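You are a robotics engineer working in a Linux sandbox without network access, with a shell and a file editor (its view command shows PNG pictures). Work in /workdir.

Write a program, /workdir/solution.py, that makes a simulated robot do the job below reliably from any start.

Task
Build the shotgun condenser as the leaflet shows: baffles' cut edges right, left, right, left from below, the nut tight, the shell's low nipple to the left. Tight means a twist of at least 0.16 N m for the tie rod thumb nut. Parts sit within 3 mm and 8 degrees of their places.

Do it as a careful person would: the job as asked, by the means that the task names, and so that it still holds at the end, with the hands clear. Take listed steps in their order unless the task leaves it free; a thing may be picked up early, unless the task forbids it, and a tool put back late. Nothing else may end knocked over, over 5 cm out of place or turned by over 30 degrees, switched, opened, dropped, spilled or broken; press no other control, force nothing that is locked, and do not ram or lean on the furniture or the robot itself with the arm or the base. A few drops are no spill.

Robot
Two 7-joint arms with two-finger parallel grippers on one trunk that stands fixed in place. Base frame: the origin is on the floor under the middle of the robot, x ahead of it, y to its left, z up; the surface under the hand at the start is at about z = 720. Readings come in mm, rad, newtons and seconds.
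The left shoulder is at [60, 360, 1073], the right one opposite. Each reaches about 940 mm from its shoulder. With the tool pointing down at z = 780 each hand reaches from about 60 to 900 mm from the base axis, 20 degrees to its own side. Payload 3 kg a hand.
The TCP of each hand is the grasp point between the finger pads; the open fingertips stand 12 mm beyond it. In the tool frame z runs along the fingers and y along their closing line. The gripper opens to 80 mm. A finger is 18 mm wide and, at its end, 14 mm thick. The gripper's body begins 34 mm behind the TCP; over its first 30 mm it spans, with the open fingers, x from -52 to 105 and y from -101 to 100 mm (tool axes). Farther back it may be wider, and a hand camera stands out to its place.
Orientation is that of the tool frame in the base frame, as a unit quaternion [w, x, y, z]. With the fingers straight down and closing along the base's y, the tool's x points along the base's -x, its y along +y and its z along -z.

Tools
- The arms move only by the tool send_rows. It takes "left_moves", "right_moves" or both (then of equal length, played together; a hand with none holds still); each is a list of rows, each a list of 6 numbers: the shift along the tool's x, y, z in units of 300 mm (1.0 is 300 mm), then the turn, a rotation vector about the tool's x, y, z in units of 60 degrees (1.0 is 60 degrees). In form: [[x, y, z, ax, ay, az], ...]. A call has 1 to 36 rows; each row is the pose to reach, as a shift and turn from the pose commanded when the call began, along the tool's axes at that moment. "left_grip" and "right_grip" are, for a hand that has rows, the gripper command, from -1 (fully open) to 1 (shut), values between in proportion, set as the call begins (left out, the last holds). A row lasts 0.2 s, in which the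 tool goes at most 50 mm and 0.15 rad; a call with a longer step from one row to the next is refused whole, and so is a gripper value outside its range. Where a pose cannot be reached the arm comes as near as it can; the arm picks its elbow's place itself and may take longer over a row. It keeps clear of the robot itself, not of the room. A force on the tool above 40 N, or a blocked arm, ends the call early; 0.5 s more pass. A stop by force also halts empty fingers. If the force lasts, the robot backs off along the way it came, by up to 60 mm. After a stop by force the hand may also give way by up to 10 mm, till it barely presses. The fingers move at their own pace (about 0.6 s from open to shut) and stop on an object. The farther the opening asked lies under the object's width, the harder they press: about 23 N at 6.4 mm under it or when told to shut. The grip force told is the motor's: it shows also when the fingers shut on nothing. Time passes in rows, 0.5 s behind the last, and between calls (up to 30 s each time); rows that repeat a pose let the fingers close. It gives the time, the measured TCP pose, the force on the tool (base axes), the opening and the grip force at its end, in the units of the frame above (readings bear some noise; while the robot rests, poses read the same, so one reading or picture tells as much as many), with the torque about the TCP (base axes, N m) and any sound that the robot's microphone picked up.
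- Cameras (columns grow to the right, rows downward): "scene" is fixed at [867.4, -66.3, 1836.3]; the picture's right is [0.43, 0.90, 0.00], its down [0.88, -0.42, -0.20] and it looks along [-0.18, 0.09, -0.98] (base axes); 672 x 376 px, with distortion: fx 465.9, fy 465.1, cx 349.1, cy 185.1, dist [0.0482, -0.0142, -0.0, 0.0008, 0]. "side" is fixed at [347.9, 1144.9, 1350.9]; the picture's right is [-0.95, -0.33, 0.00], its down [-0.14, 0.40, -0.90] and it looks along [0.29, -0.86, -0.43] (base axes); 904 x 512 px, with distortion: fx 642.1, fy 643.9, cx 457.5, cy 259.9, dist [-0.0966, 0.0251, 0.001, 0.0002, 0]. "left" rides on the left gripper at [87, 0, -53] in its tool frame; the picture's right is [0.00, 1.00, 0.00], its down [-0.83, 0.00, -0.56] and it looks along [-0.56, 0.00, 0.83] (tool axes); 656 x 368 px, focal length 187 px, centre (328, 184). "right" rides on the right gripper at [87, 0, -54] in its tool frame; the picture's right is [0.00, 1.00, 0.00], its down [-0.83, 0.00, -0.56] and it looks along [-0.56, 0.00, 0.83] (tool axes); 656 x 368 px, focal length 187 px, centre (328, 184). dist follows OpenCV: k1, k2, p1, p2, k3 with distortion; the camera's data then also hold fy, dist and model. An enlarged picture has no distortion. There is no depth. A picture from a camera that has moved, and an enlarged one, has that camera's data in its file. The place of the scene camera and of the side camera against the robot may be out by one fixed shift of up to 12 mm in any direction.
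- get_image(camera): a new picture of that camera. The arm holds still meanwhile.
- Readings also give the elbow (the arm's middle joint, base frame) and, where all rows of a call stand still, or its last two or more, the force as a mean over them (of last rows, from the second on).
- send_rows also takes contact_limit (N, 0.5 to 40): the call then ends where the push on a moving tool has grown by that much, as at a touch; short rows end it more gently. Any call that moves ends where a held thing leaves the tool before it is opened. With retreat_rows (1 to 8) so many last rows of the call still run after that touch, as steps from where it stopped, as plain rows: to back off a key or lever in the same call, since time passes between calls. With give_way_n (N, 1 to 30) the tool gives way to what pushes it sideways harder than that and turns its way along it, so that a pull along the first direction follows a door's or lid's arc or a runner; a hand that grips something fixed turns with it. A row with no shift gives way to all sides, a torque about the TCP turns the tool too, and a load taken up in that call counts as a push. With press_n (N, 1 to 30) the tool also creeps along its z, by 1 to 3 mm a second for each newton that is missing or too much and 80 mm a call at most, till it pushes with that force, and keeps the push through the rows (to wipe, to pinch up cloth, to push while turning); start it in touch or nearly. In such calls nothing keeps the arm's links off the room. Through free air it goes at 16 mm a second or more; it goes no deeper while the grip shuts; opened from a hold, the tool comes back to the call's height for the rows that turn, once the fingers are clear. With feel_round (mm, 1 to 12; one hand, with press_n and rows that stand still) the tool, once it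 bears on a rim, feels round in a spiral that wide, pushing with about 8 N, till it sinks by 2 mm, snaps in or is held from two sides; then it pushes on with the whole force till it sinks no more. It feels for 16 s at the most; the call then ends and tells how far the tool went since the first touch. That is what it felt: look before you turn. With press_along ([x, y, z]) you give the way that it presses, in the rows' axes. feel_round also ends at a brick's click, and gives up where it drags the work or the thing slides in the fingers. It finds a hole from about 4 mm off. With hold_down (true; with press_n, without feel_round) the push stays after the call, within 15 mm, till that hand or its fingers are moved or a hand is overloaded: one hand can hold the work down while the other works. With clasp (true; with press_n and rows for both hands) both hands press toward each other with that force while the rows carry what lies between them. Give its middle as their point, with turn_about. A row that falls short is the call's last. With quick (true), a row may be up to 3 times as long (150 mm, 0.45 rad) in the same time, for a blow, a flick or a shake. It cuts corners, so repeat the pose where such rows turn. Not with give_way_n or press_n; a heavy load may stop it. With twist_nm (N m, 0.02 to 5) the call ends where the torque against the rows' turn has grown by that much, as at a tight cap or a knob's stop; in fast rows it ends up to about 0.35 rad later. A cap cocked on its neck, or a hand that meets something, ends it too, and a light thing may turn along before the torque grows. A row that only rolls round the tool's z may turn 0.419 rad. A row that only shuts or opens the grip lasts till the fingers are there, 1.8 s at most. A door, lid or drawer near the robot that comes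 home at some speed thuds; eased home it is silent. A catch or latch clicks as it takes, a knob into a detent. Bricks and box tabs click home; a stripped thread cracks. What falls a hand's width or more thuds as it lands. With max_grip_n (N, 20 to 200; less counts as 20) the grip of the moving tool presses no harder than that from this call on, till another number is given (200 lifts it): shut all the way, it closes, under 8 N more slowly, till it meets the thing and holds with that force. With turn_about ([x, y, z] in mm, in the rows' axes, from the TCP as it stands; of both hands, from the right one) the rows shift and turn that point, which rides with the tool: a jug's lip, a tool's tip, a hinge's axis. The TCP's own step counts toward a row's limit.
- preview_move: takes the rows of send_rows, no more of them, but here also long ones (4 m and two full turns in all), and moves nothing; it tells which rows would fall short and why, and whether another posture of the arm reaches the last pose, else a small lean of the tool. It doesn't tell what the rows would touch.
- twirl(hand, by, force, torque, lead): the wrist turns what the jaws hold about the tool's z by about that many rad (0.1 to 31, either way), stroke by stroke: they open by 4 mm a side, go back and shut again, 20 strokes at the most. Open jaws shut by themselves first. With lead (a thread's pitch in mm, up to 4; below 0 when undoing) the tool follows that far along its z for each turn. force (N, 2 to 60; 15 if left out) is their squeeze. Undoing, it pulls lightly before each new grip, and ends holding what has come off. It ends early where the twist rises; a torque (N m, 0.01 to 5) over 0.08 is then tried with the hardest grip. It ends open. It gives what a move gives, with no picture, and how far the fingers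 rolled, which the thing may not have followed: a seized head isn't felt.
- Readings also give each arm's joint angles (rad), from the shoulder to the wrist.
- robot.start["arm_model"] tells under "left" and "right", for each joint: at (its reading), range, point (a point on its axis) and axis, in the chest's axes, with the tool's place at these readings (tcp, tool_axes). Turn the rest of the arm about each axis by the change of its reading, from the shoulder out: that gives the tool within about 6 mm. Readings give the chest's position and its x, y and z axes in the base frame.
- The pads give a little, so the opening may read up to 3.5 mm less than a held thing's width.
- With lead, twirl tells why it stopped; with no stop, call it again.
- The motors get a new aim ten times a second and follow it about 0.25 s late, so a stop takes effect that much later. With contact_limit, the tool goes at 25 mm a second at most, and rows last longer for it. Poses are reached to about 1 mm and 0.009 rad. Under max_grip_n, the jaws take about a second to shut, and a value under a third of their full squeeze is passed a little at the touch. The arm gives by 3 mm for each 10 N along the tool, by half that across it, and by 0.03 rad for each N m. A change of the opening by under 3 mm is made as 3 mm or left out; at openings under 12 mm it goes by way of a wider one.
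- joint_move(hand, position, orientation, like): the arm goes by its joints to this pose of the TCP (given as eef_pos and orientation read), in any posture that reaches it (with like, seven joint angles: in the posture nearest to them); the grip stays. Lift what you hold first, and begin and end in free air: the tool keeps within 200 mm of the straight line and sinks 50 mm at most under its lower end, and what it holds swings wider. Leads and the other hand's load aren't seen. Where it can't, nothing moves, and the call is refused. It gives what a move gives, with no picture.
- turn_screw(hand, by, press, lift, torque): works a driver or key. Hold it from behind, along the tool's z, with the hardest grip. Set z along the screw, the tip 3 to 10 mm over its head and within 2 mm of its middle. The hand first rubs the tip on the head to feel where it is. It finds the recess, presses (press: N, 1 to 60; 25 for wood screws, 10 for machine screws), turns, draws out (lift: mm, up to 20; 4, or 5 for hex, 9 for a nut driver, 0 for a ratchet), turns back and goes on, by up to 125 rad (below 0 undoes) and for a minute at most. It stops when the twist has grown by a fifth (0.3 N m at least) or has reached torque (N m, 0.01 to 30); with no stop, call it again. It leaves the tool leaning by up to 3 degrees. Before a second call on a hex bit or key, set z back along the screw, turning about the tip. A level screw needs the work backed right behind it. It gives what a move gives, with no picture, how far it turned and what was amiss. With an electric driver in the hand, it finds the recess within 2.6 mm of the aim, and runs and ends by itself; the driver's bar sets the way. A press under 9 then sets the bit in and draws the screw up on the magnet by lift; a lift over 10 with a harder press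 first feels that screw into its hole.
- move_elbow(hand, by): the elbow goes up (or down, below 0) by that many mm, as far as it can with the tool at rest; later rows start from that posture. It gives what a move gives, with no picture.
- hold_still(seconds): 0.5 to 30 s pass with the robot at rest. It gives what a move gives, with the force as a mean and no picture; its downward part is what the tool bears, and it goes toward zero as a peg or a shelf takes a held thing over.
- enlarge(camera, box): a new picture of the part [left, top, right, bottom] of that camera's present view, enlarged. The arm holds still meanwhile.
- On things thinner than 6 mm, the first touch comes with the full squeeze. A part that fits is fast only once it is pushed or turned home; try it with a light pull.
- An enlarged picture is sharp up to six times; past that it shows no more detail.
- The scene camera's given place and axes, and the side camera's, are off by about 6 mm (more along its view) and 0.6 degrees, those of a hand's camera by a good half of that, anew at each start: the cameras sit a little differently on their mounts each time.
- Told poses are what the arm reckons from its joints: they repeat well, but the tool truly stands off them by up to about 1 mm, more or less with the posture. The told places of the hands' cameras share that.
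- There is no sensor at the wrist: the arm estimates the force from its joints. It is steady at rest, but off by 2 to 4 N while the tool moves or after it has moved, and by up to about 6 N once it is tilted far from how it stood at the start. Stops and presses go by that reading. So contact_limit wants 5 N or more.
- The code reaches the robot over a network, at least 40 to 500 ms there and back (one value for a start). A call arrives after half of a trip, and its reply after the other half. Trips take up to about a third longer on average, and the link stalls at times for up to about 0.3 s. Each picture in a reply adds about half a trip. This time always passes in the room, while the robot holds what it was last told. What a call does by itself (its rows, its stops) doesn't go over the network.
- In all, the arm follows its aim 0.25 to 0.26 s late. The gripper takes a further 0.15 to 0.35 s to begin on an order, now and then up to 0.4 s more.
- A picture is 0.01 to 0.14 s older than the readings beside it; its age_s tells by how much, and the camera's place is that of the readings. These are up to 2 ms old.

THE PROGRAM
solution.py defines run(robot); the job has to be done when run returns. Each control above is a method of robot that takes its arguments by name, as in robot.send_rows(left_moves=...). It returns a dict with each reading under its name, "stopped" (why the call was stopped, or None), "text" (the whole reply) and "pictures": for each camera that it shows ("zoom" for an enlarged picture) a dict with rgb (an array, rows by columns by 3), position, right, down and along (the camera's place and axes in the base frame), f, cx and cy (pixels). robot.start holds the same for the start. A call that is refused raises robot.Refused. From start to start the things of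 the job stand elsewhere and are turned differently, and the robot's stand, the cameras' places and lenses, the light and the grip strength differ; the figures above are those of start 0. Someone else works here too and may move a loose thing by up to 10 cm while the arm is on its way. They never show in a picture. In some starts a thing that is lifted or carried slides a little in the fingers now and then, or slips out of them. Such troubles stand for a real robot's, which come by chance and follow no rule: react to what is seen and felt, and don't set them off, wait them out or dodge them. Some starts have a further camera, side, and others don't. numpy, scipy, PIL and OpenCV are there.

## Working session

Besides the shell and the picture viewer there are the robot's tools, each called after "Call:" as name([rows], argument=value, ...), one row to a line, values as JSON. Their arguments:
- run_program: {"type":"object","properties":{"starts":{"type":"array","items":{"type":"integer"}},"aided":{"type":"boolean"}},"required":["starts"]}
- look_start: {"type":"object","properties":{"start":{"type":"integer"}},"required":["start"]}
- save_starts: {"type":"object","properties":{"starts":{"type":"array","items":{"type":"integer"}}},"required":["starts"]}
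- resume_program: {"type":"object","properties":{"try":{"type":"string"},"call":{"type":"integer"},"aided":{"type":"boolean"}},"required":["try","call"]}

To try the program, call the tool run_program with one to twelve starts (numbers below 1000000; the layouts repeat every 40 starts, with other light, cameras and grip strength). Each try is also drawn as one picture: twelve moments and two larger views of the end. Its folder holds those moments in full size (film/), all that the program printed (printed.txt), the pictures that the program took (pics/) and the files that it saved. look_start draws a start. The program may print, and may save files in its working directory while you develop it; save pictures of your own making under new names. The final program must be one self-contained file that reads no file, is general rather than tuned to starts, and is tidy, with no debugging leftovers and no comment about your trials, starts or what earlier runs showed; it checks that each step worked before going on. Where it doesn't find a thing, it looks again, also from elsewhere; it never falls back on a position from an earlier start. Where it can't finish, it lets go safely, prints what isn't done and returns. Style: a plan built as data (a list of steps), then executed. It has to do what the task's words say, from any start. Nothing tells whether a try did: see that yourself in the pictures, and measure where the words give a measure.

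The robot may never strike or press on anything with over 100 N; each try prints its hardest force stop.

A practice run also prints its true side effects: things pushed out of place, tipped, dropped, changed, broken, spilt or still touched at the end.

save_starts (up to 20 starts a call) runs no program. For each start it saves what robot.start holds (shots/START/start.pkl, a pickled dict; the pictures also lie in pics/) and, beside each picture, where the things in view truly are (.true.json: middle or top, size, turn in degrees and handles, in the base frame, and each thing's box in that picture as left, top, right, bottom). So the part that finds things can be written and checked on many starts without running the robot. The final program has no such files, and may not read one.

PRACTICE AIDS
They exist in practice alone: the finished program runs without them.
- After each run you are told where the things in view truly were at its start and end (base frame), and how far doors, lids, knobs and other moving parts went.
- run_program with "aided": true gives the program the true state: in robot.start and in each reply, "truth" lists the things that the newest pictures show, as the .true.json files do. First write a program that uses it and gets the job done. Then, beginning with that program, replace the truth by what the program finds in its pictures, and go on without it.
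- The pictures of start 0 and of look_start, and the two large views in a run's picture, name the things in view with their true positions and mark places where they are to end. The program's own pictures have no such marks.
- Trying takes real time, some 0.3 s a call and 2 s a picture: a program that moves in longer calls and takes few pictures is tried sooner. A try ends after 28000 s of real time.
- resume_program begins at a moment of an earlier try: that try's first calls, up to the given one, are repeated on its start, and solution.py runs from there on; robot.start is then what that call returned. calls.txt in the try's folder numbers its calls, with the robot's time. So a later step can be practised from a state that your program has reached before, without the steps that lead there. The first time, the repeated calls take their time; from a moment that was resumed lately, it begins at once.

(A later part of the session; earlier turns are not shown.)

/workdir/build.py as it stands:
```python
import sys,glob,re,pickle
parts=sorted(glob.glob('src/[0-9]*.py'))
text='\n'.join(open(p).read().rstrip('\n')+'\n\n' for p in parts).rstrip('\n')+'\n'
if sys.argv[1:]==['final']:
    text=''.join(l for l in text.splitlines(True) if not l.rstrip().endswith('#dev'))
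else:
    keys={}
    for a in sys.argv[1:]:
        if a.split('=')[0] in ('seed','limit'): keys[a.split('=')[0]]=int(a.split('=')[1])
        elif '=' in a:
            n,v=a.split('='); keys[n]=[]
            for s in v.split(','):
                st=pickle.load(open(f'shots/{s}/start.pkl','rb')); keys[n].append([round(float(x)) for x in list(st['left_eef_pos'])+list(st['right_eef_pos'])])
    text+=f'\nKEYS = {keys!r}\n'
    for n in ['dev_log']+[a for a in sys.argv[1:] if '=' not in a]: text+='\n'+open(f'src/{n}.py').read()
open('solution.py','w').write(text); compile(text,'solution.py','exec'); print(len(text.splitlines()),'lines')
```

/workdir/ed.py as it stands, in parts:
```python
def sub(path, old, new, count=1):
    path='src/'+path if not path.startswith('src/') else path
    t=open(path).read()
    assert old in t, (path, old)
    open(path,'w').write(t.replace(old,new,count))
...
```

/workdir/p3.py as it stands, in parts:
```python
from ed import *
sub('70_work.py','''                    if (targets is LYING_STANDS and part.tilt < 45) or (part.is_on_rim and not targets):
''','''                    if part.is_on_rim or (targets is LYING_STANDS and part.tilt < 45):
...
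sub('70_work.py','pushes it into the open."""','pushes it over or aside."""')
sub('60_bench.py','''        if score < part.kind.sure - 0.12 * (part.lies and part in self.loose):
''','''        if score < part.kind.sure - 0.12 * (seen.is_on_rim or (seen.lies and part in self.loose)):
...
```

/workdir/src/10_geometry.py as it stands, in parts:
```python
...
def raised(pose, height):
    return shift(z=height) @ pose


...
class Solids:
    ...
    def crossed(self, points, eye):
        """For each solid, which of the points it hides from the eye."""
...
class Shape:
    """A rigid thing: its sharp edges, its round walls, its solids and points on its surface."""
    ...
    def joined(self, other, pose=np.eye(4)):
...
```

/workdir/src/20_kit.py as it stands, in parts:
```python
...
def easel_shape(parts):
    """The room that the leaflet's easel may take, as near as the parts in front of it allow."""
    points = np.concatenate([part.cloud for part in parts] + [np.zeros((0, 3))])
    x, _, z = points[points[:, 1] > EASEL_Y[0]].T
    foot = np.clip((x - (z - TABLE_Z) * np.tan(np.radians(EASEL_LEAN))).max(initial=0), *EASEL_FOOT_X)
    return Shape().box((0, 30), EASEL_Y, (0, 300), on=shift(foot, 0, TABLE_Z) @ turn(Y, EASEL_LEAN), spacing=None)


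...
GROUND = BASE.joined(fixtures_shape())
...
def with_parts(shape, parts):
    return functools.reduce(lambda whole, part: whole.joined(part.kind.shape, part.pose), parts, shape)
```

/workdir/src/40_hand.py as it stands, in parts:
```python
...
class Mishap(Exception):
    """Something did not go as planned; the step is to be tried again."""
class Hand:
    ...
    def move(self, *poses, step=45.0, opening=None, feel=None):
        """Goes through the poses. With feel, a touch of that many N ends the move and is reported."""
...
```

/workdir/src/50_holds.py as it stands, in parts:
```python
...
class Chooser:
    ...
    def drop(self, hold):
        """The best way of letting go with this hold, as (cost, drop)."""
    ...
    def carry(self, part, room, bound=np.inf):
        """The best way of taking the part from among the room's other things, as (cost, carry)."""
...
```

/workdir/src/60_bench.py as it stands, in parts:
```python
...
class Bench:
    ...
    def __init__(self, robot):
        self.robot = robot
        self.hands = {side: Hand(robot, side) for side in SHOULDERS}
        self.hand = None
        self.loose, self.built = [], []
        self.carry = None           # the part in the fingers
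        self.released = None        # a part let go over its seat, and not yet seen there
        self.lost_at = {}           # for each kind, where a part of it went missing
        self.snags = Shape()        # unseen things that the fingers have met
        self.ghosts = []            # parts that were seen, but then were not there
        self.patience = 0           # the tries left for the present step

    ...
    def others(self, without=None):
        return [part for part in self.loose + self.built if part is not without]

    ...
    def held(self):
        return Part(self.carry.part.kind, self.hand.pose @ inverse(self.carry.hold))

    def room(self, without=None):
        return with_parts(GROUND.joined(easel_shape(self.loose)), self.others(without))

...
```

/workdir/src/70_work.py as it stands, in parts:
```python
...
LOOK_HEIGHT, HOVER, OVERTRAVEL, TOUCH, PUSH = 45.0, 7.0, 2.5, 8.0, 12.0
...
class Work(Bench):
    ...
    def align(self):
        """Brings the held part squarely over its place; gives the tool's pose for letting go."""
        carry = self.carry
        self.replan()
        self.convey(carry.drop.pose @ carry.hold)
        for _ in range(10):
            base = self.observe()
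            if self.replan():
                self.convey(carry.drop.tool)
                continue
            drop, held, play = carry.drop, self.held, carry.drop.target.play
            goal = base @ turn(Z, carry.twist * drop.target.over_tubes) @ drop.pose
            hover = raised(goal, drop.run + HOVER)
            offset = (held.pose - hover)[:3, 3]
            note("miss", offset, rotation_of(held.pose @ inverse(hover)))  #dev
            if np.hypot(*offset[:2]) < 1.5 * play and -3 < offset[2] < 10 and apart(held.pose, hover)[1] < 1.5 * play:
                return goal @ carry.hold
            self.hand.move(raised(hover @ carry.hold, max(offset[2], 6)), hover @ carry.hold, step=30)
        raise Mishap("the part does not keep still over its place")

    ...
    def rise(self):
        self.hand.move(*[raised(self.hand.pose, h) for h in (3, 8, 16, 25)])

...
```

```bash
cd /workdir && cat src/40_hand.py src/80_plan.py
```

```text
# ---------------------------------------------------------------- the hands

SHOULDERS = {"left": (60, 360, 1073), "right": (60, -360, 1073)}
EASIEST_YAW = {"left": -45, "right": 45}
UPPER_ARM, FOREARM, WRIST_BACK, WRIST_OFFSET = 326.0, 393.0, 207.0, 88.0
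WRIST_YAW_RANGE, LEAST_WRIST_BEND = 150.0, -13.0
TABLE_HEIGHT, UNWINDING_HEIGHT, FULL_OPENING = 720.0, 1120.0, 80.0


class Mishap(Exception):
    """Something did not go as planned; the step is to be tried again."""


class Hand:
    """An arm with its gripper and camera. Its poses are given in the station's frame."""

    def __init__(self, robot, side):
        self.robot, self.side = robot, side
        self.mount, self.calibrated = np.eye(4), False
        self.unreached, self.shortfalls = [], 0
        self.set_station(shift(z=TABLE_HEIGHT - TABLE_Z))
        self.read(robot.start)
        self.aim = self.measured
        self.first_pose, self.first_joints = self.measured, robot.start[f"{side}_joint angles"]
        self.lens = robot.start["pictures"][side]
        self.camera_in_tool = inverse(self.measured) @ told_pose(self.lens)

    def read(self, reply):
        w, *xyz = reply[f"{self.side}_orientation"]
        self.measured = shift(*reply[f"{self.side}_eef_pos"])
        self.measured[:3, :3] = Rotation.from_quat([*xyz, w]).as_matrix()
        self.gap = reply[f"{self.side}_finger_gap"]
        self.reply = reply

    def follow(self, reply, aim=None):
        """Takes in a reply; the aim is kept only where the arm has got there."""
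        self.read(reply)
        arrived = aim is not None and not reply["stopped"] and np.less(apart(aim, self.measured), (1.8, 1.0)).all()
        self.aim = aim if arrived else self.measured

    @property
    def pose(self):
        return inverse(self.station) @ self.aim

    @property
    def fingers(self):
        return finger_shape(round(self.gap)).solids.at(self.pose)

    def set_station(self, station):
        self.station, self.shoulder = station, apply(inverse(station), SHOULDERS[self.side])

    def heading(self, position):
        return bearing(position - self.shoulder)

    def yaw_strain(self, pose):
        return wrap(tool_angles(pose)[0] - self.heading(pose[:3, 3]) - EASIEST_YAW[self.side])

    def coordinates(self, pose):
        """Position, yaw, pitch and roll, with the yaw counted within the wrist's range."""
        angles = tool_angles(pose)
        angles[0] = wrap(angles[0], self.heading(pose[:3, 3]) + EASIEST_YAW[self.side])
        return np.r_[pose[:3, 3], angles]

    def wrist(self, pose):
        """The way from the shoulder to the wrist at this pose."""
        flange = apply(pose, -WRIST_BACK * Z) - self.shoulder
        return flange - WRIST_OFFSET * unit(flange - (flange @ pose[:3, 2]) * pose[:3, 2])

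    def reach_left(self, pose):
        """How much farther the arm could stretch at this pose."""
        return UPPER_ARM + FOREARM - np.linalg.norm(self.wrist(pose))

    def wrist_bend(self, pose):
        """How far the tool is bent down from the line of the forearm."""
        wrist = self.wrist(pose)
        span = np.linalg.norm(wrist)
        cosine = (span ** 2 + FOREARM ** 2 - UPPER_ARM ** 2) / (2 * span * FOREARM)
        return angle_between(wrist, pose[:3, 2]) - np.degrees(np.arccos(min(cosine, 1.0)))

    def reaches(self, pose):
        return (self.reach_left(pose) > 3 and abs(self.yaw_strain(pose)) < WRIST_YAW_RANGE
                and self.wrist_bend(pose) > LEAST_WRIST_BEND
                and not any(np.less(apart(pose, other), (150, 20)).all() for other in self.unreached))

    def within_reach(self, pose):
        """The pose, drawn toward the shoulder as far as it has to be."""
        inward = unit((self.shoulder - pose[:3, 3]) * (1, 1, 0))
        while self.reach_left(pose) < 8:
            pose = shift(*3 * inward) @ pose
        return pose

    def path(self, poses, step, step_angle=7.3):
        """Poses in small steps from the first of the given ones through the others."""
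        corners, steps = [self.coordinates(pose) for pose in poses], []
        for a, b in zip(corners, corners[1:]):
            count = max(np.linalg.norm(b[:3] - a[:3]) / step, np.linalg.norm(b[3:] - a[3:]) / step_angle)
            steps += list(np.linspace(a, b, int(count + 0.9999) + 1)[1:])
        return [shift(*c[:3]) @ tool_turn(*c[3:]) for c in steps or corners[-1:]]

    def rows(self, poses):
        changes = [inverse(self.pose) @ pose for pose in poses]
        return [np.r_[change[:3, 3] / 300, rotation_of(change) / 60].tolist() for change in changes]

    def send(self, rows, opening=None, **options):
        if opening is not None:
            options[f"{self.side}_grip"] = 1 - 2 * min(opening, FULL_OPENING) / FULL_OPENING
        return self.robot.send_rows(**{f"{self.side}_moves": rows}, **options)

    def move(self, *poses, step=45.0, opening=None, feel=None):
        """Goes through the poses. With feel, a touch of that many N ends the move and is reported."""
        options = {} if feel is None else {"contact_limit": feel}
        while poses:
            steps = self.path([self.pose, *poses], step)
            rows = list(itertools.takewhile(lambda row: np.linalg.norm(row[3:]) < 2.6, self.rows(steps[:36])))
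            goal, poses = steps[len(rows) - 1], steps[len(rows):]
            self.follow(self.send(rows, opening, **options), self.station @ goal)
            stopped = self.reply["stopped"]
            if stopped and (feel is None or "left the tool" in stopped):
                raise Mishap(stopped)
            if stopped:
                return True
            if np.greater(apart(self.pose, goal), (3, 2)).any(): note("SHORT", show(goal), show(self.pose), len(poses), self.reply[self.side + "_joint angles"])  #dev
            if np.greater(apart(self.pose, goal), (40, 20) if poses else (5, 3)).any():
                self.unreached.append(goal)
                self.shortfalls += 1
                raise Mishap("the arm fell short")
        return False

    def pause(self):
        """Reads anew how the arm stands; tells whether the fingers squeeze."""
        self.follow(self.robot.hold_still(seconds=0.5), self.aim)
        return self.reply[f"{self.side}_finger_force"] > 3

    def unwind(self):
        """Brings the arm back by its joints to the posture in which it began."""
        x, y, z, w = Rotation.from_matrix(self.first_pose[:3, :3]).as_quat()
        position = [*self.first_pose[:2, 3], UNWINDING_HEIGHT]
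        self.follow(self.robot.joint_move(hand=self.side, position=position, orientation=[w, x, y, z],
                                          like=list(self.first_joints)))
        self.shortfalls = 0
        note("unwind", show(self.pose), told(self.reply), self.reply[self.side + "_joint angles"])  #dev

    def grip(self, opening):
        """Opens or shuts the fingers; where a force cuts that short, the hand gives way and they go on."""
        for _ in range(3):
            self.follow(self.send([[0.0] * 6], opening), self.aim)
            if not self.reply["stopped"]:
                return

    def feel_in(self):
        """Feels round for the way down, with a part that bears on a rim."""
        down = -self.pose[2, :3]
        self.follow(self.send([[0.0] * 6] * 3, press_n=10, feel_round=3, press_along=down.tolist()))
        note("FEEL", [l for l in self.reply["text"].splitlines() if not l.startswith(("left", "right", "chest", "clock"))])  #dev

    def twirl(self, radians, torque, pitch):
        """Turns a nut down its thread, stroke by stroke; tells whether the twist has risen."""
        self.follow(self.robot.twirl(hand=self.side, by=radians, force=15, torque=torque, lead=pitch))
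        note("twirl", show(self.pose), self.gap, told(self.reply))  #dev
        return bool(self.reply["stopped"])

    def roll(self, degrees, torque):
        """Turns the tool slowly about its own axis; tells whether that much twist has stopped it."""
        before = self.pose  #dev
        poses = [self.pose @ turn(Z, angle) for angle in range(3, degrees + 1, 3)]
        self.follow(self.send(self.rows(poses), twist_nm=torque))
        note("roll", torque, rotation_of(inverse(before) @ self.pose)[2], self.gap, self.reply[self.side + "_finger_force"], self.reply[self.side + "_moment"], self.reply["stopped"])  #dev
        return "torque" in (self.reply["stopped"] or "")

    def look(self, points, blockers, tiles=1):
        """A picture that just shows the points, pieced together from so many enlargements at the most."""
        size = np.array(self.lens["rgb"].shape[1::-1], float)
        local = apply(inverse(self.pose @ self.camera_in_tool @ self.mount), points)
        pixels = (self.lens["cx"], self.lens["cy"]) + self.lens["f"] * local[:, :2] / np.maximum(local[:, 2:], 20)
        low, high = np.clip([pixels.min(0) - 2, pixels.max(0) + 2], 0, size)
        tile = size * np.clip(max((high - low) / size / (1, tiles)), 1 / 6, 0.99)
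        count = int(np.clip(np.ceil((high - low)[1] / tile[1] - 0.01), 1, size[1] // tile[1]))
        whole = tile * (1, count)
        corner = np.clip((low + high - whole) / 2, 0, size - whole)
        boxes = [np.r_[corner + tile * (0, k), corner + tile * (1, k + 1)].tolist() for k in range(count)]
        pictures = [self.robot.enlarge(camera=self.side, box=box)["pictures"]["zoom"] for box in boxes]
        self.tiles = pictures  #dev
        picture = dict(pictures[-1], cy=pictures[0]["cy"], rgb=pieced([p["rgb"] for p in pictures]))
        self.aim = told_pose(picture) @ inverse(self.camera_in_tool)
        return View(picture, self.station, self.mount, blockers + self.fingers)
# ---------------------------------------------------------------- the plan

PATIENCE, VAIN_SEARCH = 20, 10
CONE_OVERLAP = 15.8
THREAD_PITCH, THREAD_RUN, TWIRL_RADIANS = 0.8, 5.5, 7.5
TIGHT_TORQUE, NUT_TORQUE, MOST_NUT_TORQUE = 0.18, 0.25, 0.6


@dataclass(eq=False)
class Step:
    name: str
    action: str
    side: str
    kind: Kind = None
    seat: Seat = None


def build_plan():
    """The leaflet's steps, in its order."""
    plan = [Step("look over the right side", "survey", "right"), Step("look over the left side", "survey", "left")]
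    for k, hole in enumerate(HOLES, 1):
        seat = Seat(shift(*hole, SEAT_Z), PLUG_Z, (SEAT_Z, SEAT_Z + 3, SEAT_Z + 6), steepest=90)
        plan.append(Step(f"tube {k}", "fit", "left", TUBE, seat))
    height = PLUG_Z
    for k, cut in enumerate(("right", "left", "right", "left", None), 1):
        releases = (ROD_TIP_Z - 11, ROD_TIP_Z - 8, ROD_TIP_Z - 6)
        seat = Seat(shift(z=height), ROD_TIP_Z, releases, yaws=(0, 90, 180, 270))
        plan.append(Step(f"spacer {k}", "fit", "left", SPACER, seat))
        height += SPACER_HEIGHT
        if cut:
            pose = shift(z=height) @ turn(Z, 0 if cut == "left" else 180)
            seat = Seat(pose, ROD_TIP_Z, (TUBE_TOP_Z - 14, TUBE_TOP_Z - 9), over_tubes=True)
            plan.append(Step(f"baffle {k}, cut edge {cut}", "fit", "left", BAFFLE, seat))
            height += BAFFLE_THICKNESS
    plan.append(Step("tube sheet", "fit", "right", SHEET, Seat(shift(z=height), ROD_TIP_Z, (height,), over_tubes=True)))
    height += SHEET_THICKNESS
    start = height + THREAD_RUN
    plan.append(Step("thumb nut on the rod", "fit", "right", NUT, Seat(shift(z=start - 0.3), ROD_TIP_Z, (start,))))
    plan.append(Step("thumb nut tight", "tighten", "right", seat=Seat(shift(z=height), ROD_TIP_Z, (start,))))
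    seat = Seat(shift(z=SEAT_Z), ROD_TIP_Z - 9, (SEAT_Z,), steepest=28)
    plan.append(Step("shell, low nipple left", "fit", "right", SHELL, seat))
    height = SEAT_Z + SHELL_LENGTH - CONE_OVERLAP
    plan.append(Step("cone", "fit", "right", CONE, Seat(shift(z=height), ROD_TIP_Z, (height,), steepest=28)))
    return plan


class Job(Work):
    """Carries out a plan. Each action tells whether its step is done."""

    def __init__(self, robot, plan):
        super().__init__(robot)
        self.to_do, self.troubled = list(plan), False

    def needed(self, kind):
        return sum(step.kind is kind for step in self.to_do)

    def survey(self, step):
        self.use(step.side)
        kinds = {later.kind for later in self.to_do if later.kind and later.side == step.side}
        for vantage in VANTAGES:
            for kind in sorted(kinds, key=lambda kind: (-len(kind.homes), -kind.height)):
                if len(self.known(kind)) < self.needed(kind):
                    self.scan(kind, self.needed(kind), AREAS[step.side], vantage, beyond_doubt=0.75)
        return True

    def fetch(self, step):
        """Finds and takes a part for the step, or else one that may hide it."""
        kind = step.kind
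        if kind in self.lost_at or not self.known(kind):
            self.find(kind, self.needed(kind), step.side)
        propped = max((part for part in self.loose if part.is_propped), key=lambda part: part.middle[2], default=None)
        if propped and not self.known(kind):
            self.lost_at[kind] = propped.middle
            note("PROPPED")  #dev
            return self.take([propped], None, step.side)
        self.comb(kind, step.side)
        if not self.known(kind):
            self.ghosts, self.patience = [], self.patience - VAIN_SEARCH
            raise Mishap(f"no {kind.name} is to be seen")
        return self.take(self.known(kind), step.seat, step.side)

    def fit(self, step):
        if not self.carry and not self.released:
            self.fetch(step)
            inject(self, step)  #dev
        if self.carry and self.carry.drop:
            self.lower()
            self.let_go()
        elif self.carry:
            self.set_aside()
        return self.released is not None and self.check_seat(step.seat)

    def over_nut(self, side):
        """Takes a hand over the nut, as upright as its reach allows; gives the tool's turn."""
        for lean, hand in itertools.product(range(7), (self.hands[side], self.hands[OTHER_SIDE[side]])):
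            attitude = tool_turn(hand.heading(np.zeros(3)), lean)
            above = self.overhead(shift(z=ROD_TIP_Z) @ attitude)
            if hand.reaches(above):
                self.use(hand.side)
                self.travel(above, NUT.width + 12)
                return attitude
        raise Mishap("the nut is out of reach")

    def wrench(self, tool):
        """Turns the nut on with the hardest grip; tells whether it has held against the twist that counts as tight."""
        hand = self.hand
        hand.grip(0)
        held = hand.roll(12, TIGHT_TORQUE)
        hand.roll(75, MOST_NUT_TORQUE)
        hand.grip(NUT.width + 12)
        hand.move(tool)
        return held

    def tighten(self, step):
        """Runs the nut down its thread, tries its twist and sees that it bears on the tube sheet."""
        nut = self.built[-1]
        attitude, hand = self.over_nut(step.side), self.hand
        nut.pose = step.seat.pose
        view = self.look(np.concatenate([around(nut.cloud, 12), COLLAR]), nut, tiles=3)
        tool = self.base_pose(view, nut) @ raised(nut.pose, NUT.grips[0]) @ attitude @ shift(z=-7.5)
        if hand.move(raised(tool, 22), raised(tool, 4), tool, feel=TOUCH):
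            raise Mishap("the fingers met something on their way down")
        for turns in np.arange(1, 15) * TWIRL_RADIANS / (2 * np.pi):
            stopped = hand.twirl(TWIRL_RADIANS, NUT_TORQUE, THREAD_PITCH)
            hand.move(tool, opening=NUT.width + 12)
            if (stopped or turns * THREAD_PITCH > THREAD_RUN + 1) and self.wrench(tool):
                break
        else:
            raise Mishap("the nut does not get tight")
        self.rise()
        score, pose = self.inspect(nut, max(step.seat.releases))
        if score < 0.35 or (pose - nut.pose)[2, 3] > 1.2:
            raise Mishap("the nut does not bear on the tube sheet")
        return True

    def withdraw(self, step):
        """Puts down whatever is still held and takes the hand away."""
        if self.carry:
            self.set_aside()
        self.park()
        return True

    def perform(self, step):
        """Tries a step till it is done, or too often."""
        self.patience = PATIENCE
        while self.patience > 0:
            self.patience -= 1
            try:
                if self.troubled:
                    self.recover()
                    self.troubled = False
                if getattr(self, step.action)(step):
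                    return True
            except (Mishap, self.robot.Refused) as mishap:
                print(f"{step.name}: {mishap}")
                note("MISHAP", mishap)  #dev
                self.troubled = True
        return False


def run(robot):
    robot = Spy(robot)  #dev
    job = Job(robot, build_plan())
    prepare(job)  #dev
    while job.to_do:
        note("STEP", job.to_do[0].name); TAG[0] = job.to_do[0].name; save_state(job)  #dev
        if not job.perform(job.to_do[0]):
            break
        job.to_do.pop(0)
    job.perform(Step("hands clear", "withdraw", job.hand.side))
    print("Not done: " + ", ".join(step.name for step in job.to_do) if job.to_do else "Done.")
```

```bash
cd /workdir && cat src/50_holds.py && cat ed.py && grep -n "unexplained" -A16 src/30_vision.py | head -60
```

```text
# ---------------------------------------------------------------- choosing how to hold a part

END_PITCHES = (0, 8, 16, 26, 36, 45, 55, 62, 70)
SIDE_PITCHES = (45, 55, 64, 73, 82, 90, 98, 107, 116, 125, 135, 145)
# How far beside the pads' middle and beyond the TCP the part's axis may lie, with a cost for each.
BITES = [(1.5 * abs(side) + cost, side, bite) for side in (0, 3, -3, 5.5, -5.5)
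         for bite, cost in ((4, 0), (7, 4), (9.5, 14))] + [(40, 0, 11.9)]
HEADROOM, RELEASE_GAP, SHOVE_GAP = 14.0, 6.0, 8.0


@functools.lru_cache(maxsize=None)
def hand_shape(opening):
    return finger_shape(opening).joined(PALM)


@functools.lru_cache(maxsize=None)
def hold_pose(height, pitch, side, bite):
    """The tool's pose when its pads take a part's axis at that height."""
    return shift(z=height) @ tool_turn(0, pitch) @ shift(-side, 0, -bite)


def lowest_point(tool):
    return apply(tool, hand_shape(40).cloud)[:, 2].min()


def overhead(tool, top, kind=None, hold=None):
    """The tool's pose raised till the hand and what it holds pass over the given top."""
    lowest = lowest_point(tool)
    if hold is not None:
        lowest = min(lowest, apply(tool @ inverse(hold), kind.shape.cloud)[:, 2].min())
    return raised(tool, max(0.0, top + HEADROOM - lowest))


def cheapest(options, work_out, bound=np.inf):
    """The best of (cost, option) pairs, where work_out gives an option's further cost and its result."""
    best = None
    for cost, option in sorted(options, key=lambda pair: pair[0]):
        if cost >= bound:
            break
        further, result = work_out(option)
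        if cost + further < bound:
            bound, best = cost + further, result
    return (np.inf, None) if best is None else (bound, best)


def crowding(room, tool, opening):
    """A cost for how near the hand comes to other things on its way down to a pose."""
    gap = 3.0
    if room.solids.distance(apply(tool, hand_shape(round(opening)).cloud[::7])) < 0.8:
        return np.inf
    for height in (0, 12, 40):
        gap = min(gap, room.clearance(hand_shape(round(opening)), raised(tool, height)))
        if gap < 0.8:
            return np.inf
    return 10 * (3 - gap)


def turning(hand, tool):
    return abs(wrap(tool_angles(tool)[0] - hand.heading(tool[:3, 3]))) / 25


@dataclass(eq=False)
class Drop:
    """A way of letting go of a part."""
    target: object
    hold: np.ndarray                # the hold for which it was chosen
    pose: np.ndarray                # the part's pose as it is let go
    rest: np.ndarray                # the pose in which it is then to stay
    run: float                      # how far above its release it may first meet something
    on_touch: bool                  # whether it is pushed down till it bears

    @property
    def tool(self):
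        return self.pose @ self.hold

    def with_hold(self, hold):
        """The same for a hold that differs only by a turn about the part's axis."""
        change = self.hold @ inverse(hold)
        return replace(self, hold=hold, pose=self.pose @ change, rest=self.rest @ change)


@dataclass(eq=False)
class Seat:
    """A part's place in the condenser; the heights are those of its underside."""
    pose: np.ndarray
    entry: float                    # where it first meets something
    releases: tuple                 # where it may be let go, the best first; from above its seat it slides down
    steepest: float = 50.0          # the most that the tool may be pitched
    yaws: tuple = tuple(range(0, 360, 15))
    over_tubes: bool = False
    final, lying, play = True, False, 1.0

    def drops(self, kind, hold):
        if angle_between(hold[:3, 2], -Z) > self.steepest:
            return
        spins = range(0, 360, kind.period) if kind.period else np.subtract(self.yaws, tool_angles(hold)[0])
        for rank, height in enumerate(self.releases):
            for rest in [self.pose @ turn(Z, spin) for spin in spins]:
                pose = raised(rest, height - rest[2, 3])
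                yield 6 * rank, Drop(self, hold, pose, rest, self.entry - height, height <= rest[2, 3])

    def aftermath(self, hand, room, part):
        return 0.0


@dataclass(eq=False)
class Stand:
    """A place on the mat where a part can be stood up or laid down, to be taken anew."""
    pose: np.ndarray
    lying: bool
    final, over_tubes, play = False, False, 2.5

    def drops(self, kind, hold):
        def tilted(angle):
            return resting(kind.shape, turn(Y, angle) @ turn(Z, -tool_angles(hold)[0]) @ shift(*-kind.middle))

        on_side = [side * tilt for tilt in kind.attitudes if 45 < tilt < 135 and not kind.is_flat for side in (1, -1)]
        tilts = on_side if self.lying else [0]
        for tilt, lean in itertools.product(tilts, sorted({kind.lean * share for share in (0, 0.5, -0.5, 1, -1)})):
            pose, rest = tilted(tilt + lean), tilted(tilt)
            if lowest_point(pose @ hold) > 0.8:
                cost = abs(lean) + angle_between((pose @ hold)[:3, 2], -Z) / 4
                for place in [self.pose @ turn(Z, yaw) for yaw in range(0, 360, 30)]:
                    yield cost, Drop(self, hold, place @ pose, place @ rest, 0.0, True)

    def aftermath(self, hand, room, part):
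        """A cost for taking the part again from here, by its top."""
        if room.solids.distance(part.cloud + 6 * Z) < 5.5:
            return np.inf
        if not self.lying:
            return 0.0
        tool = shift(*apply(part.pose, part.kind.grips[0] * Z)) @ tool_turn(bearing(part.pose[:2, 2]), -45)
        tool = raised(tool, max(0.0, 3 - lowest_point(tool)))
        if not hand.reaches(tool):
            return np.inf
        rolls_to_edge = abs(part.pose[1, 2])
        return crowding(room, tool, part.kind.width + 12) + turning(hand, tool) + 15 * rolls_to_edge


@dataclass(eq=False)
class Carry:
    hand: Hand
    part: Part
    hold: np.ndarray                # the tool's pose in the part's frame
    opening: float
    drop: Drop                      # None for a part that is only to be set aside
    seat: Seat = None               # None for a part that is only to be cleared away
    twist: float = 0.0              # of the tubes that it is to go over
    mishaps: int = 0

    @property
    def pick(self):
        return self.part.pose @ self.hold


class Chooser:
    """Chooses holds with which a hand can take a part of one kind and bring it to one of the targets."""

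    def __init__(self, hand, part, targets, room, top):
        self.hand, self.kind, self.origin, self.targets, self.top = hand, part.kind, part.middle, targets, top
        self.rooms = {target: room.near(target.pose[:3, 3], 330) for target in targets}
        self.known_drops = {}

    def reaches(self, tool, hold):
        return self.hand.reaches(tool) and self.hand.reaches(overhead(tool, self.top, self.kind, hold))

    def drop(self, hold):
        """The best way of letting go with this hold, as (cost, drop)."""
        def work_out(drop):
            if not self.reaches(drop.tool, hold):
                return np.inf, None
            room, eye = self.rooms[drop.target], (drop.tool @ self.hand.camera_in_tool)[:3, 3]
            cost = crowding(room, drop.tool, self.kind.width + RELEASE_GAP)
            if cost < np.inf:
                cost += drop.target.aftermath(self.hand, room, Part(self.kind, drop.rest))
                cost += 25 * room.solids.hide(apply(drop.pose, self.kind.shape.cloud[::3]), eye).mean()
            return cost, drop

        options = []
        for target in self.targets:
            detour = 0.0 if target.final else np.linalg.norm(target.pose[:3, 3] - self.origin) / 20
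            options += [(cost + detour + turning(self.hand, drop.tool), drop)
                        for cost, drop in target.drops(self.kind, hold)]
        return cheapest(options, work_out)

    def styles(self):
        """The holds about the part's x axis, with their costs: on its top, or for laying it down on its side."""
        lying = self.targets[0].lying
        heights, pitches = (self.kind.grips, SIDE_PITCHES) if lying else (self.kind.grips[:1], END_PITCHES)
        for height, pitch, (cost, side, bite) in itertools.product(heights, pitches, BITES):
            cost += abs(height - self.kind.height / 2) / 3 if lying else pitch
            for signed in {pitch, -pitch}:
                yield cost, (height, signed, side, bite)

    def picks(self, part):
        """The holds that the hand can reach on the part as it lies, with their costs."""
        styles = list(self.styles())
        for pose in part.poses():
            level = bearing(pose[2, :2]) if np.hypot(*pose[2, :2]) > 0.1 and self.kind is not BAFFLE else 0.0
            for spin in np.add(self.kind.spins, level):
                spun_pose = pose @ turn(Z, spin)
                for cost, style in styles if abs(spun_pose[2, 1]) < 0.3 else ():
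                    tool = spun_pose @ hold_pose(*style)
                    if tool[2, 2] < -0.6 and self.hand.reaches(tool):
                        lean = angle_between(tool[:3, 2], -Z) / 4 + 30 * abs(spun_pose[2, 1])
                        yield cost + lean + turning(self.hand, tool), (pose, spin, style)

    def carry(self, part, room, bound=np.inf):
        """The best way of taking the part from among the room's other things, as (cost, carry)."""
        kind, room = self.kind, room.near(part.middle, 330)

        def work_out(option):
            pose, spin, style = option
            hold = turn(Z, spin) @ hold_pose(*style)
            key = style, round(spin % kind.period, 1) if kind.period else 0
            if self.known_drops.get(key, (0,))[0] == np.inf or not self.reaches(pose @ hold, hold):
                return np.inf, None
            gaps = [(0, kind.width + 12), (6, kind.width + 6)]
            cost, opening = cheapest(gaps, lambda gap: (crowding(room, pose @ hold, gap), gap))
            if opening is None or kind.shape.clearance(hand_shape(round(kind.width + 8)), hold) < 0:
                return np.inf, None
            if key not in self.known_drops:
                self.known_drops[key] = self.drop(hold)
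            drop_cost, drop = self.known_drops[key]
            pinches_more = room.clearance(finger_shape(round(kind.width - 3)), pose @ hold) < 0
            cost += 50 * pinches_more
            return cost + drop_cost, drop and Carry(self.hand, Part(kind, pose), hold, opening, drop.with_hold(hold))

        return cheapest(self.picks(part), work_out, bound)

    def grab(self, part, room, bound=np.inf):
        """The best rough hold across a part, just to set it aside, as (cost, carry)."""
        room, cloud = room.near(part.middle, 330), part.cloud
        deepest = max(cloud[:, 2].min() + 1, part.middle[2] - 12)

        def work_out(option):
            yaw, pitch, lift, margin = option
            tool = shift(*part.middle) @ tool_turn(yaw, pitch)
            across = apply(inverse(tool), cloud)[:, 1]
            tool = tool @ shift(y=(across.min() + across.max()) / 2)
            tool = raised(tool, deepest + lift - apply(tool, finger_shape(40).cloud)[:, 2].min())
            hold, opening = inverse(part.pose) @ tool, np.ptp(across) + margin
            if opening > FULL_OPENING or not self.reaches(tool, hold) or part.kind.shape.clearance(PALM, hold) < 0:
                return np.inf, None
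            cost = crowding(room, tool, opening) + turning(self.hand, tool) + np.ptp(across) / 4
            return cost, Carry(self.hand, Part(part.kind, part.pose), hold, opening, None)

        lifts = [lift for lift in (0, 2, 5, 9) if deepest + lift < cloud[:, 2].max() - 1]
        options = itertools.product(range(0, 360, 15), (0, 16, -16, 36, -36), lifts, (12, 6))
        return cheapest([(abs(o[1]) + 14 * o[2] - o[3], o) for o in options], work_out, bound)

    def shove(self, part, room):
        """The shortest push by shut fingers to where a part can be held, as (cost, (hand, pose, way))."""
        cloud, fist = part.cloud, hand_shape(0)

        def at_foot(place, yaw, pitch=0):
            tool = shift(*place) @ tool_turn(yaw, pitch)
            return raised(tool, cloud[:, 2].min() + 2 - lowest_point(tool))

        @functools.lru_cache(maxsize=None)
        def stroke(heading):
            for length in range(20, 500, 20):
                way = apply(turn(Z, heading), length * X)
                if room.solids.distance(cloud + way + 2 * Z) < -2:
                    return None
                holds = [at_foot(part.middle + way, heading + yaw) for yaw in ((0,) if part.lies else (0, 90, -90))]
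                if any(crowding(room, hold, part.kind.width + 10) < np.inf for hold in holds):
                    return way

        def work_out(option):
            heading, yaw, pitch, aside = option
            way = stroke(heading)
            if way is None:
                return np.inf, None
            tool = at_foot(part.middle + apply(turn(Z, heading), aside * Y), heading + yaw, pitch)
            tips = apply(tool, finger_shape(0).cloud)
            ahead = (tips[tips[:, 2] < cloud[:, 2].max() + 2] @ unit(way)).max() - (cloud @ unit(way)).min()
            first = shift(*-(ahead + SHOVE_GAP) * unit(way)) @ tool
            poses = [shift(*share * way) @ first for share in np.linspace(0, 1, 9)]
            if all(self.reaches(pose, None) and room.clearance(fist, pose) > 0.8 for pose in poses):
                return np.linalg.norm(way) / 5 + turning(self.hand, first), (self.hand, first, way)
            return np.inf, None

        axis = bearing(part.pose[:2, 2]) if part.lies else 0.0
        swings = (0, 7, -7, 180, 187, 173) if part.lies else range(0, 360, 30)
        options = itertools.product(swings, (90, -90, 0, 180), (0, 12, -12, 16, 24, -24, 35),
                                    (0, 3.5, -3.5, 6, -6, 8.5, -8.5))
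        return cheapest([(30 * bool(swing % 180) + abs(pitch) / 4 + 3 * abs(aside), (axis + swing, yaw, pitch, aside))
                         for swing, yaw, pitch, aside in options], work_out)
def sub(path, old, new, count=1):
    path='src/'+path if not path.startswith('src/') else path
    t=open(path).read()
    assert old in t, (path, old)
    open(path,'w').write(t.replace(old,new,count))
def between(path, a, b, new):
    path='src/'+path if not path.startswith('src/') else path
    t=open(path).read()
    i=t.index(a); j=t.index(b,i) if b else len(t)
    open(path,'w').write(t[:i]+new+t[j:])
75:    def unexplained(self, points, normals):
76-        """The edge points that do not coincide with the outline of a known thing behind them."""
77-        behind, aside = points + 50 * unit(points - self.eye), 1.5 * normals @ self.camera[:3, :2].T
78-        own = (self.blockers.crossed(behind + aside, self.eye) == self.blockers.crossed(behind - aside, self.eye)).all(0)
79-        return points[own], normals[own]
80-
81-    def agreement(self, shape, pose, offsets, tolerance, most_points):
82-        """How well the picture's edges follow the outline, for each offset of the pose."""
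83-        points, normals = self.samples(shape, pose, tolerance, blocked=np.ptp(offsets) < 40)
84-        chosen = np.linspace(0, len(points) - 1, min(len(points), most_points)).astype(int)
85-        return self.support(points[chosen], normals[chosen], offsets, tolerance)
86-
87-    def support(self, points, normals, offsets, tolerance):
88-        """How well the picture has edges at the points, for each offset of them."""
89-        if len(points) < 8:
90-            return np.zeros(len(offsets))
91-        scale = int(np.clip(round(tolerance * self.pixels_per_mm(points.mean(0))), 1, 16))
```

```bash
cd /workdir && cat > p23.py <<'EOF'
from ed import *
sub('30_vision.py', """        own = (self.blockers.crossed(behind + aside, self.eye) == self.blockers.crossed(behind - aside, self.eye)).all(0)
""", """        one_side, other_side = (self.blockers.crossed(behind + way, self.eye) for way in (aside, -aside))
        own = (one_side == other_side).all(0)
""")
sub('40_hand.py', "def move(self, *poses, step=45.0, opening=None, feel=None):", "def move(self, *poses, step=45.0, opening=None, feel=None, within=(5, 3)):")
sub('40_hand.py', "(40, 20) if poses else (5, 3)).any():", "(40, 20) if poses else within).any():")
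sub('70_work.py', "for h in (3, 8, 16, 25)])", "for h in (3, 8, 16, 25)], within=(15, 6))")
sub('60_bench.py', """        self.ghosts = [] """, """        self.bumps = Shape()        # unseen things that a carried part has met
        self.ghosts = [] """)
sub('60_bench.py', "return with_parts(GROUND.joined(easel_shape(self.loose)), self.others(without))", "return with_parts(GROUND.joined(easel_shape(self.loose)).joined(self.bumps), self.others(without))")
sub('70_work.py', """            self.hand.move(raised(hover @ carry.hold, max(offset[2], 6)), hover @ carry.hold, step=30)
""", """            tool, feel = hover @ carry.hold, None if drop.target.final else PUSH
            if self.hand.move(raised(tool, max(offset[2], 6)), tool, step=30, feel=feel):
                self.bumps, carry.drop = self.bumps.joined(held.kind.shape, raised(self.held.pose, -8)), None
                raise Mishap("the place is not free")
""")
EOF
python3 p23.py && grep -n "class Shape" -A75 src/10_geometry.py && python3 build.py final && python3 lint.py
```

```text
148:class Shape:
149-    """A rigid thing: its sharp edges, its round walls, its solids and points on its surface."""
150-
151-    def __init__(self):
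152-        self.edges = np.zeros((0, 2, 3))
153-        self.walls = []
154-        self.solids = Solids([])
155-        self.cloud = np.zeros((0, 3))
156-
157-    def joined(self, other, pose=np.eye(4)):
158-        both = Shape()
159-        both.edges = self.edges
160-        both.add_edge(apply(pose, other.edges[:, 0]), other.edges[:, 1] @ pose[:3, :3].T)
161-        both.walls = self.walls + [(apply(pose, a), apply(pose, b), ra, rb) for a, b, ra, rb in other.walls]
162-        both.solids = self.solids + other.solids.at(pose)
163-        both.cloud = np.concatenate([self.cloud, apply(pose, other.cloud)])
164-        return both
165-
166-    def near(self, point, distance):
167-        """The solids and surface points about a place."""
168-        piece = Shape()
169-        piece.solids = self.solids.near(point, distance)
170-        piece.cloud = self.cloud[np.linalg.norm(self.cloud - point, axis=1) < distance]
171-        return piece
172-
173-    def clearance(self, other, pose):
174-        """The gap to another shape that stands at the pose."""
175-        return min(self.solids.distance(apply(pose, other.cloud)),
176-                   other.solids.distance(apply(inverse(pose), self.cloud)))
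177-
178-    @staticmethod
179-    def circle(radius, z, count):
180-        angles = (np.arange(count) + 0.5) * 2 * np.pi / count
181-        out = np.stack([np.cos(angles), np.sin(angles), np.zeros(count)], 1)
182-        return radius * out + z * Z, np.cross(Z, out)
183-
184-    def add_edge(self, points, tangents):
185-        self.edges = np.concatenate([self.edges, np.stack([points, tangents], 1)])
186-        return self
187-
188-    def ring(self, radius, z, on=np.eye(4)):
189-        points, tangents = self.circle(radius, z, int(20 + 2 * radius))
190-        return self.add_edge(apply(on, points), tangents @ on[:3, :3].T)
191-
192-    def line(self, a, b):
193-        way = np.subtract(b, a, dtype=float)
194-        count = int(4 + np.linalg.norm(way) / 6)
195-        points = np.add(a, np.linspace(0.1, 0.9, count)[:, None] * way)
196-        return self.add_edge(points, np.tile(unit(way), (count, 1)))
197-
198-    def keep_edges(self, test):
199-        self.edges = self.edges[test(self.edges[:, 0])]
200-        return self
201-
202-    def barrel(self, z0, z1, r0, r1=None, on=np.eye(4), outlined=True, bevel=0.0):
203-        """A cylinder, or a cone's frustum, along z; bevelled ends hide nothing."""
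204-        r1 = r0 if r1 is None else r1
205-        if outlined:
206-            self.walls.append((apply(on, z0 * Z), apply(on, z1 * Z), r0, r1))
207-        count = 1 if r0 == r1 else 5
208-        heights, radii = np.linspace(z0 + bevel, z1 - bevel, count + 1), np.linspace(r0, r1, count + 1)
209-        for k in range(count):
210-            radius, half = radii[k:k + 2].min(), (heights[k + 1] - heights[k]) / 2
211-            self.solids += Solids([(on @ shift(z=heights[k] + half), (radius, radius, half), True)])
212-        for t in np.linspace(0, 1, int(2 + (z1 - z0) / 12)):
213-            radius = r0 + t * (r1 - r0)
214-            points = self.circle(radius, z0 + t * (z1 - z0), int(6 + 1.2 * radius))[0]
215-            self.cloud = np.concatenate([self.cloud, apply(on, points)])
216-        return self
217-
218-    def box(self, xs, ys, zs, on=np.eye(4), spacing=20.0):
219-        low, high = np.sort([xs, ys, zs], axis=1).T.astype(float)
220-        self.solids += Solids([(on @ shift(*(low + high) / 2), (high - low) / 2, False)])
221-        if spacing:
222-            steps = [np.linspace(a, b, int(2 + (b - a) / spacing)) for a, b in zip(low, high)]
223-            grid = np.stack(np.meshgrid(*steps), -1).reshape(-1, 3)
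2091 lines
undefined top self
undefined top part
```

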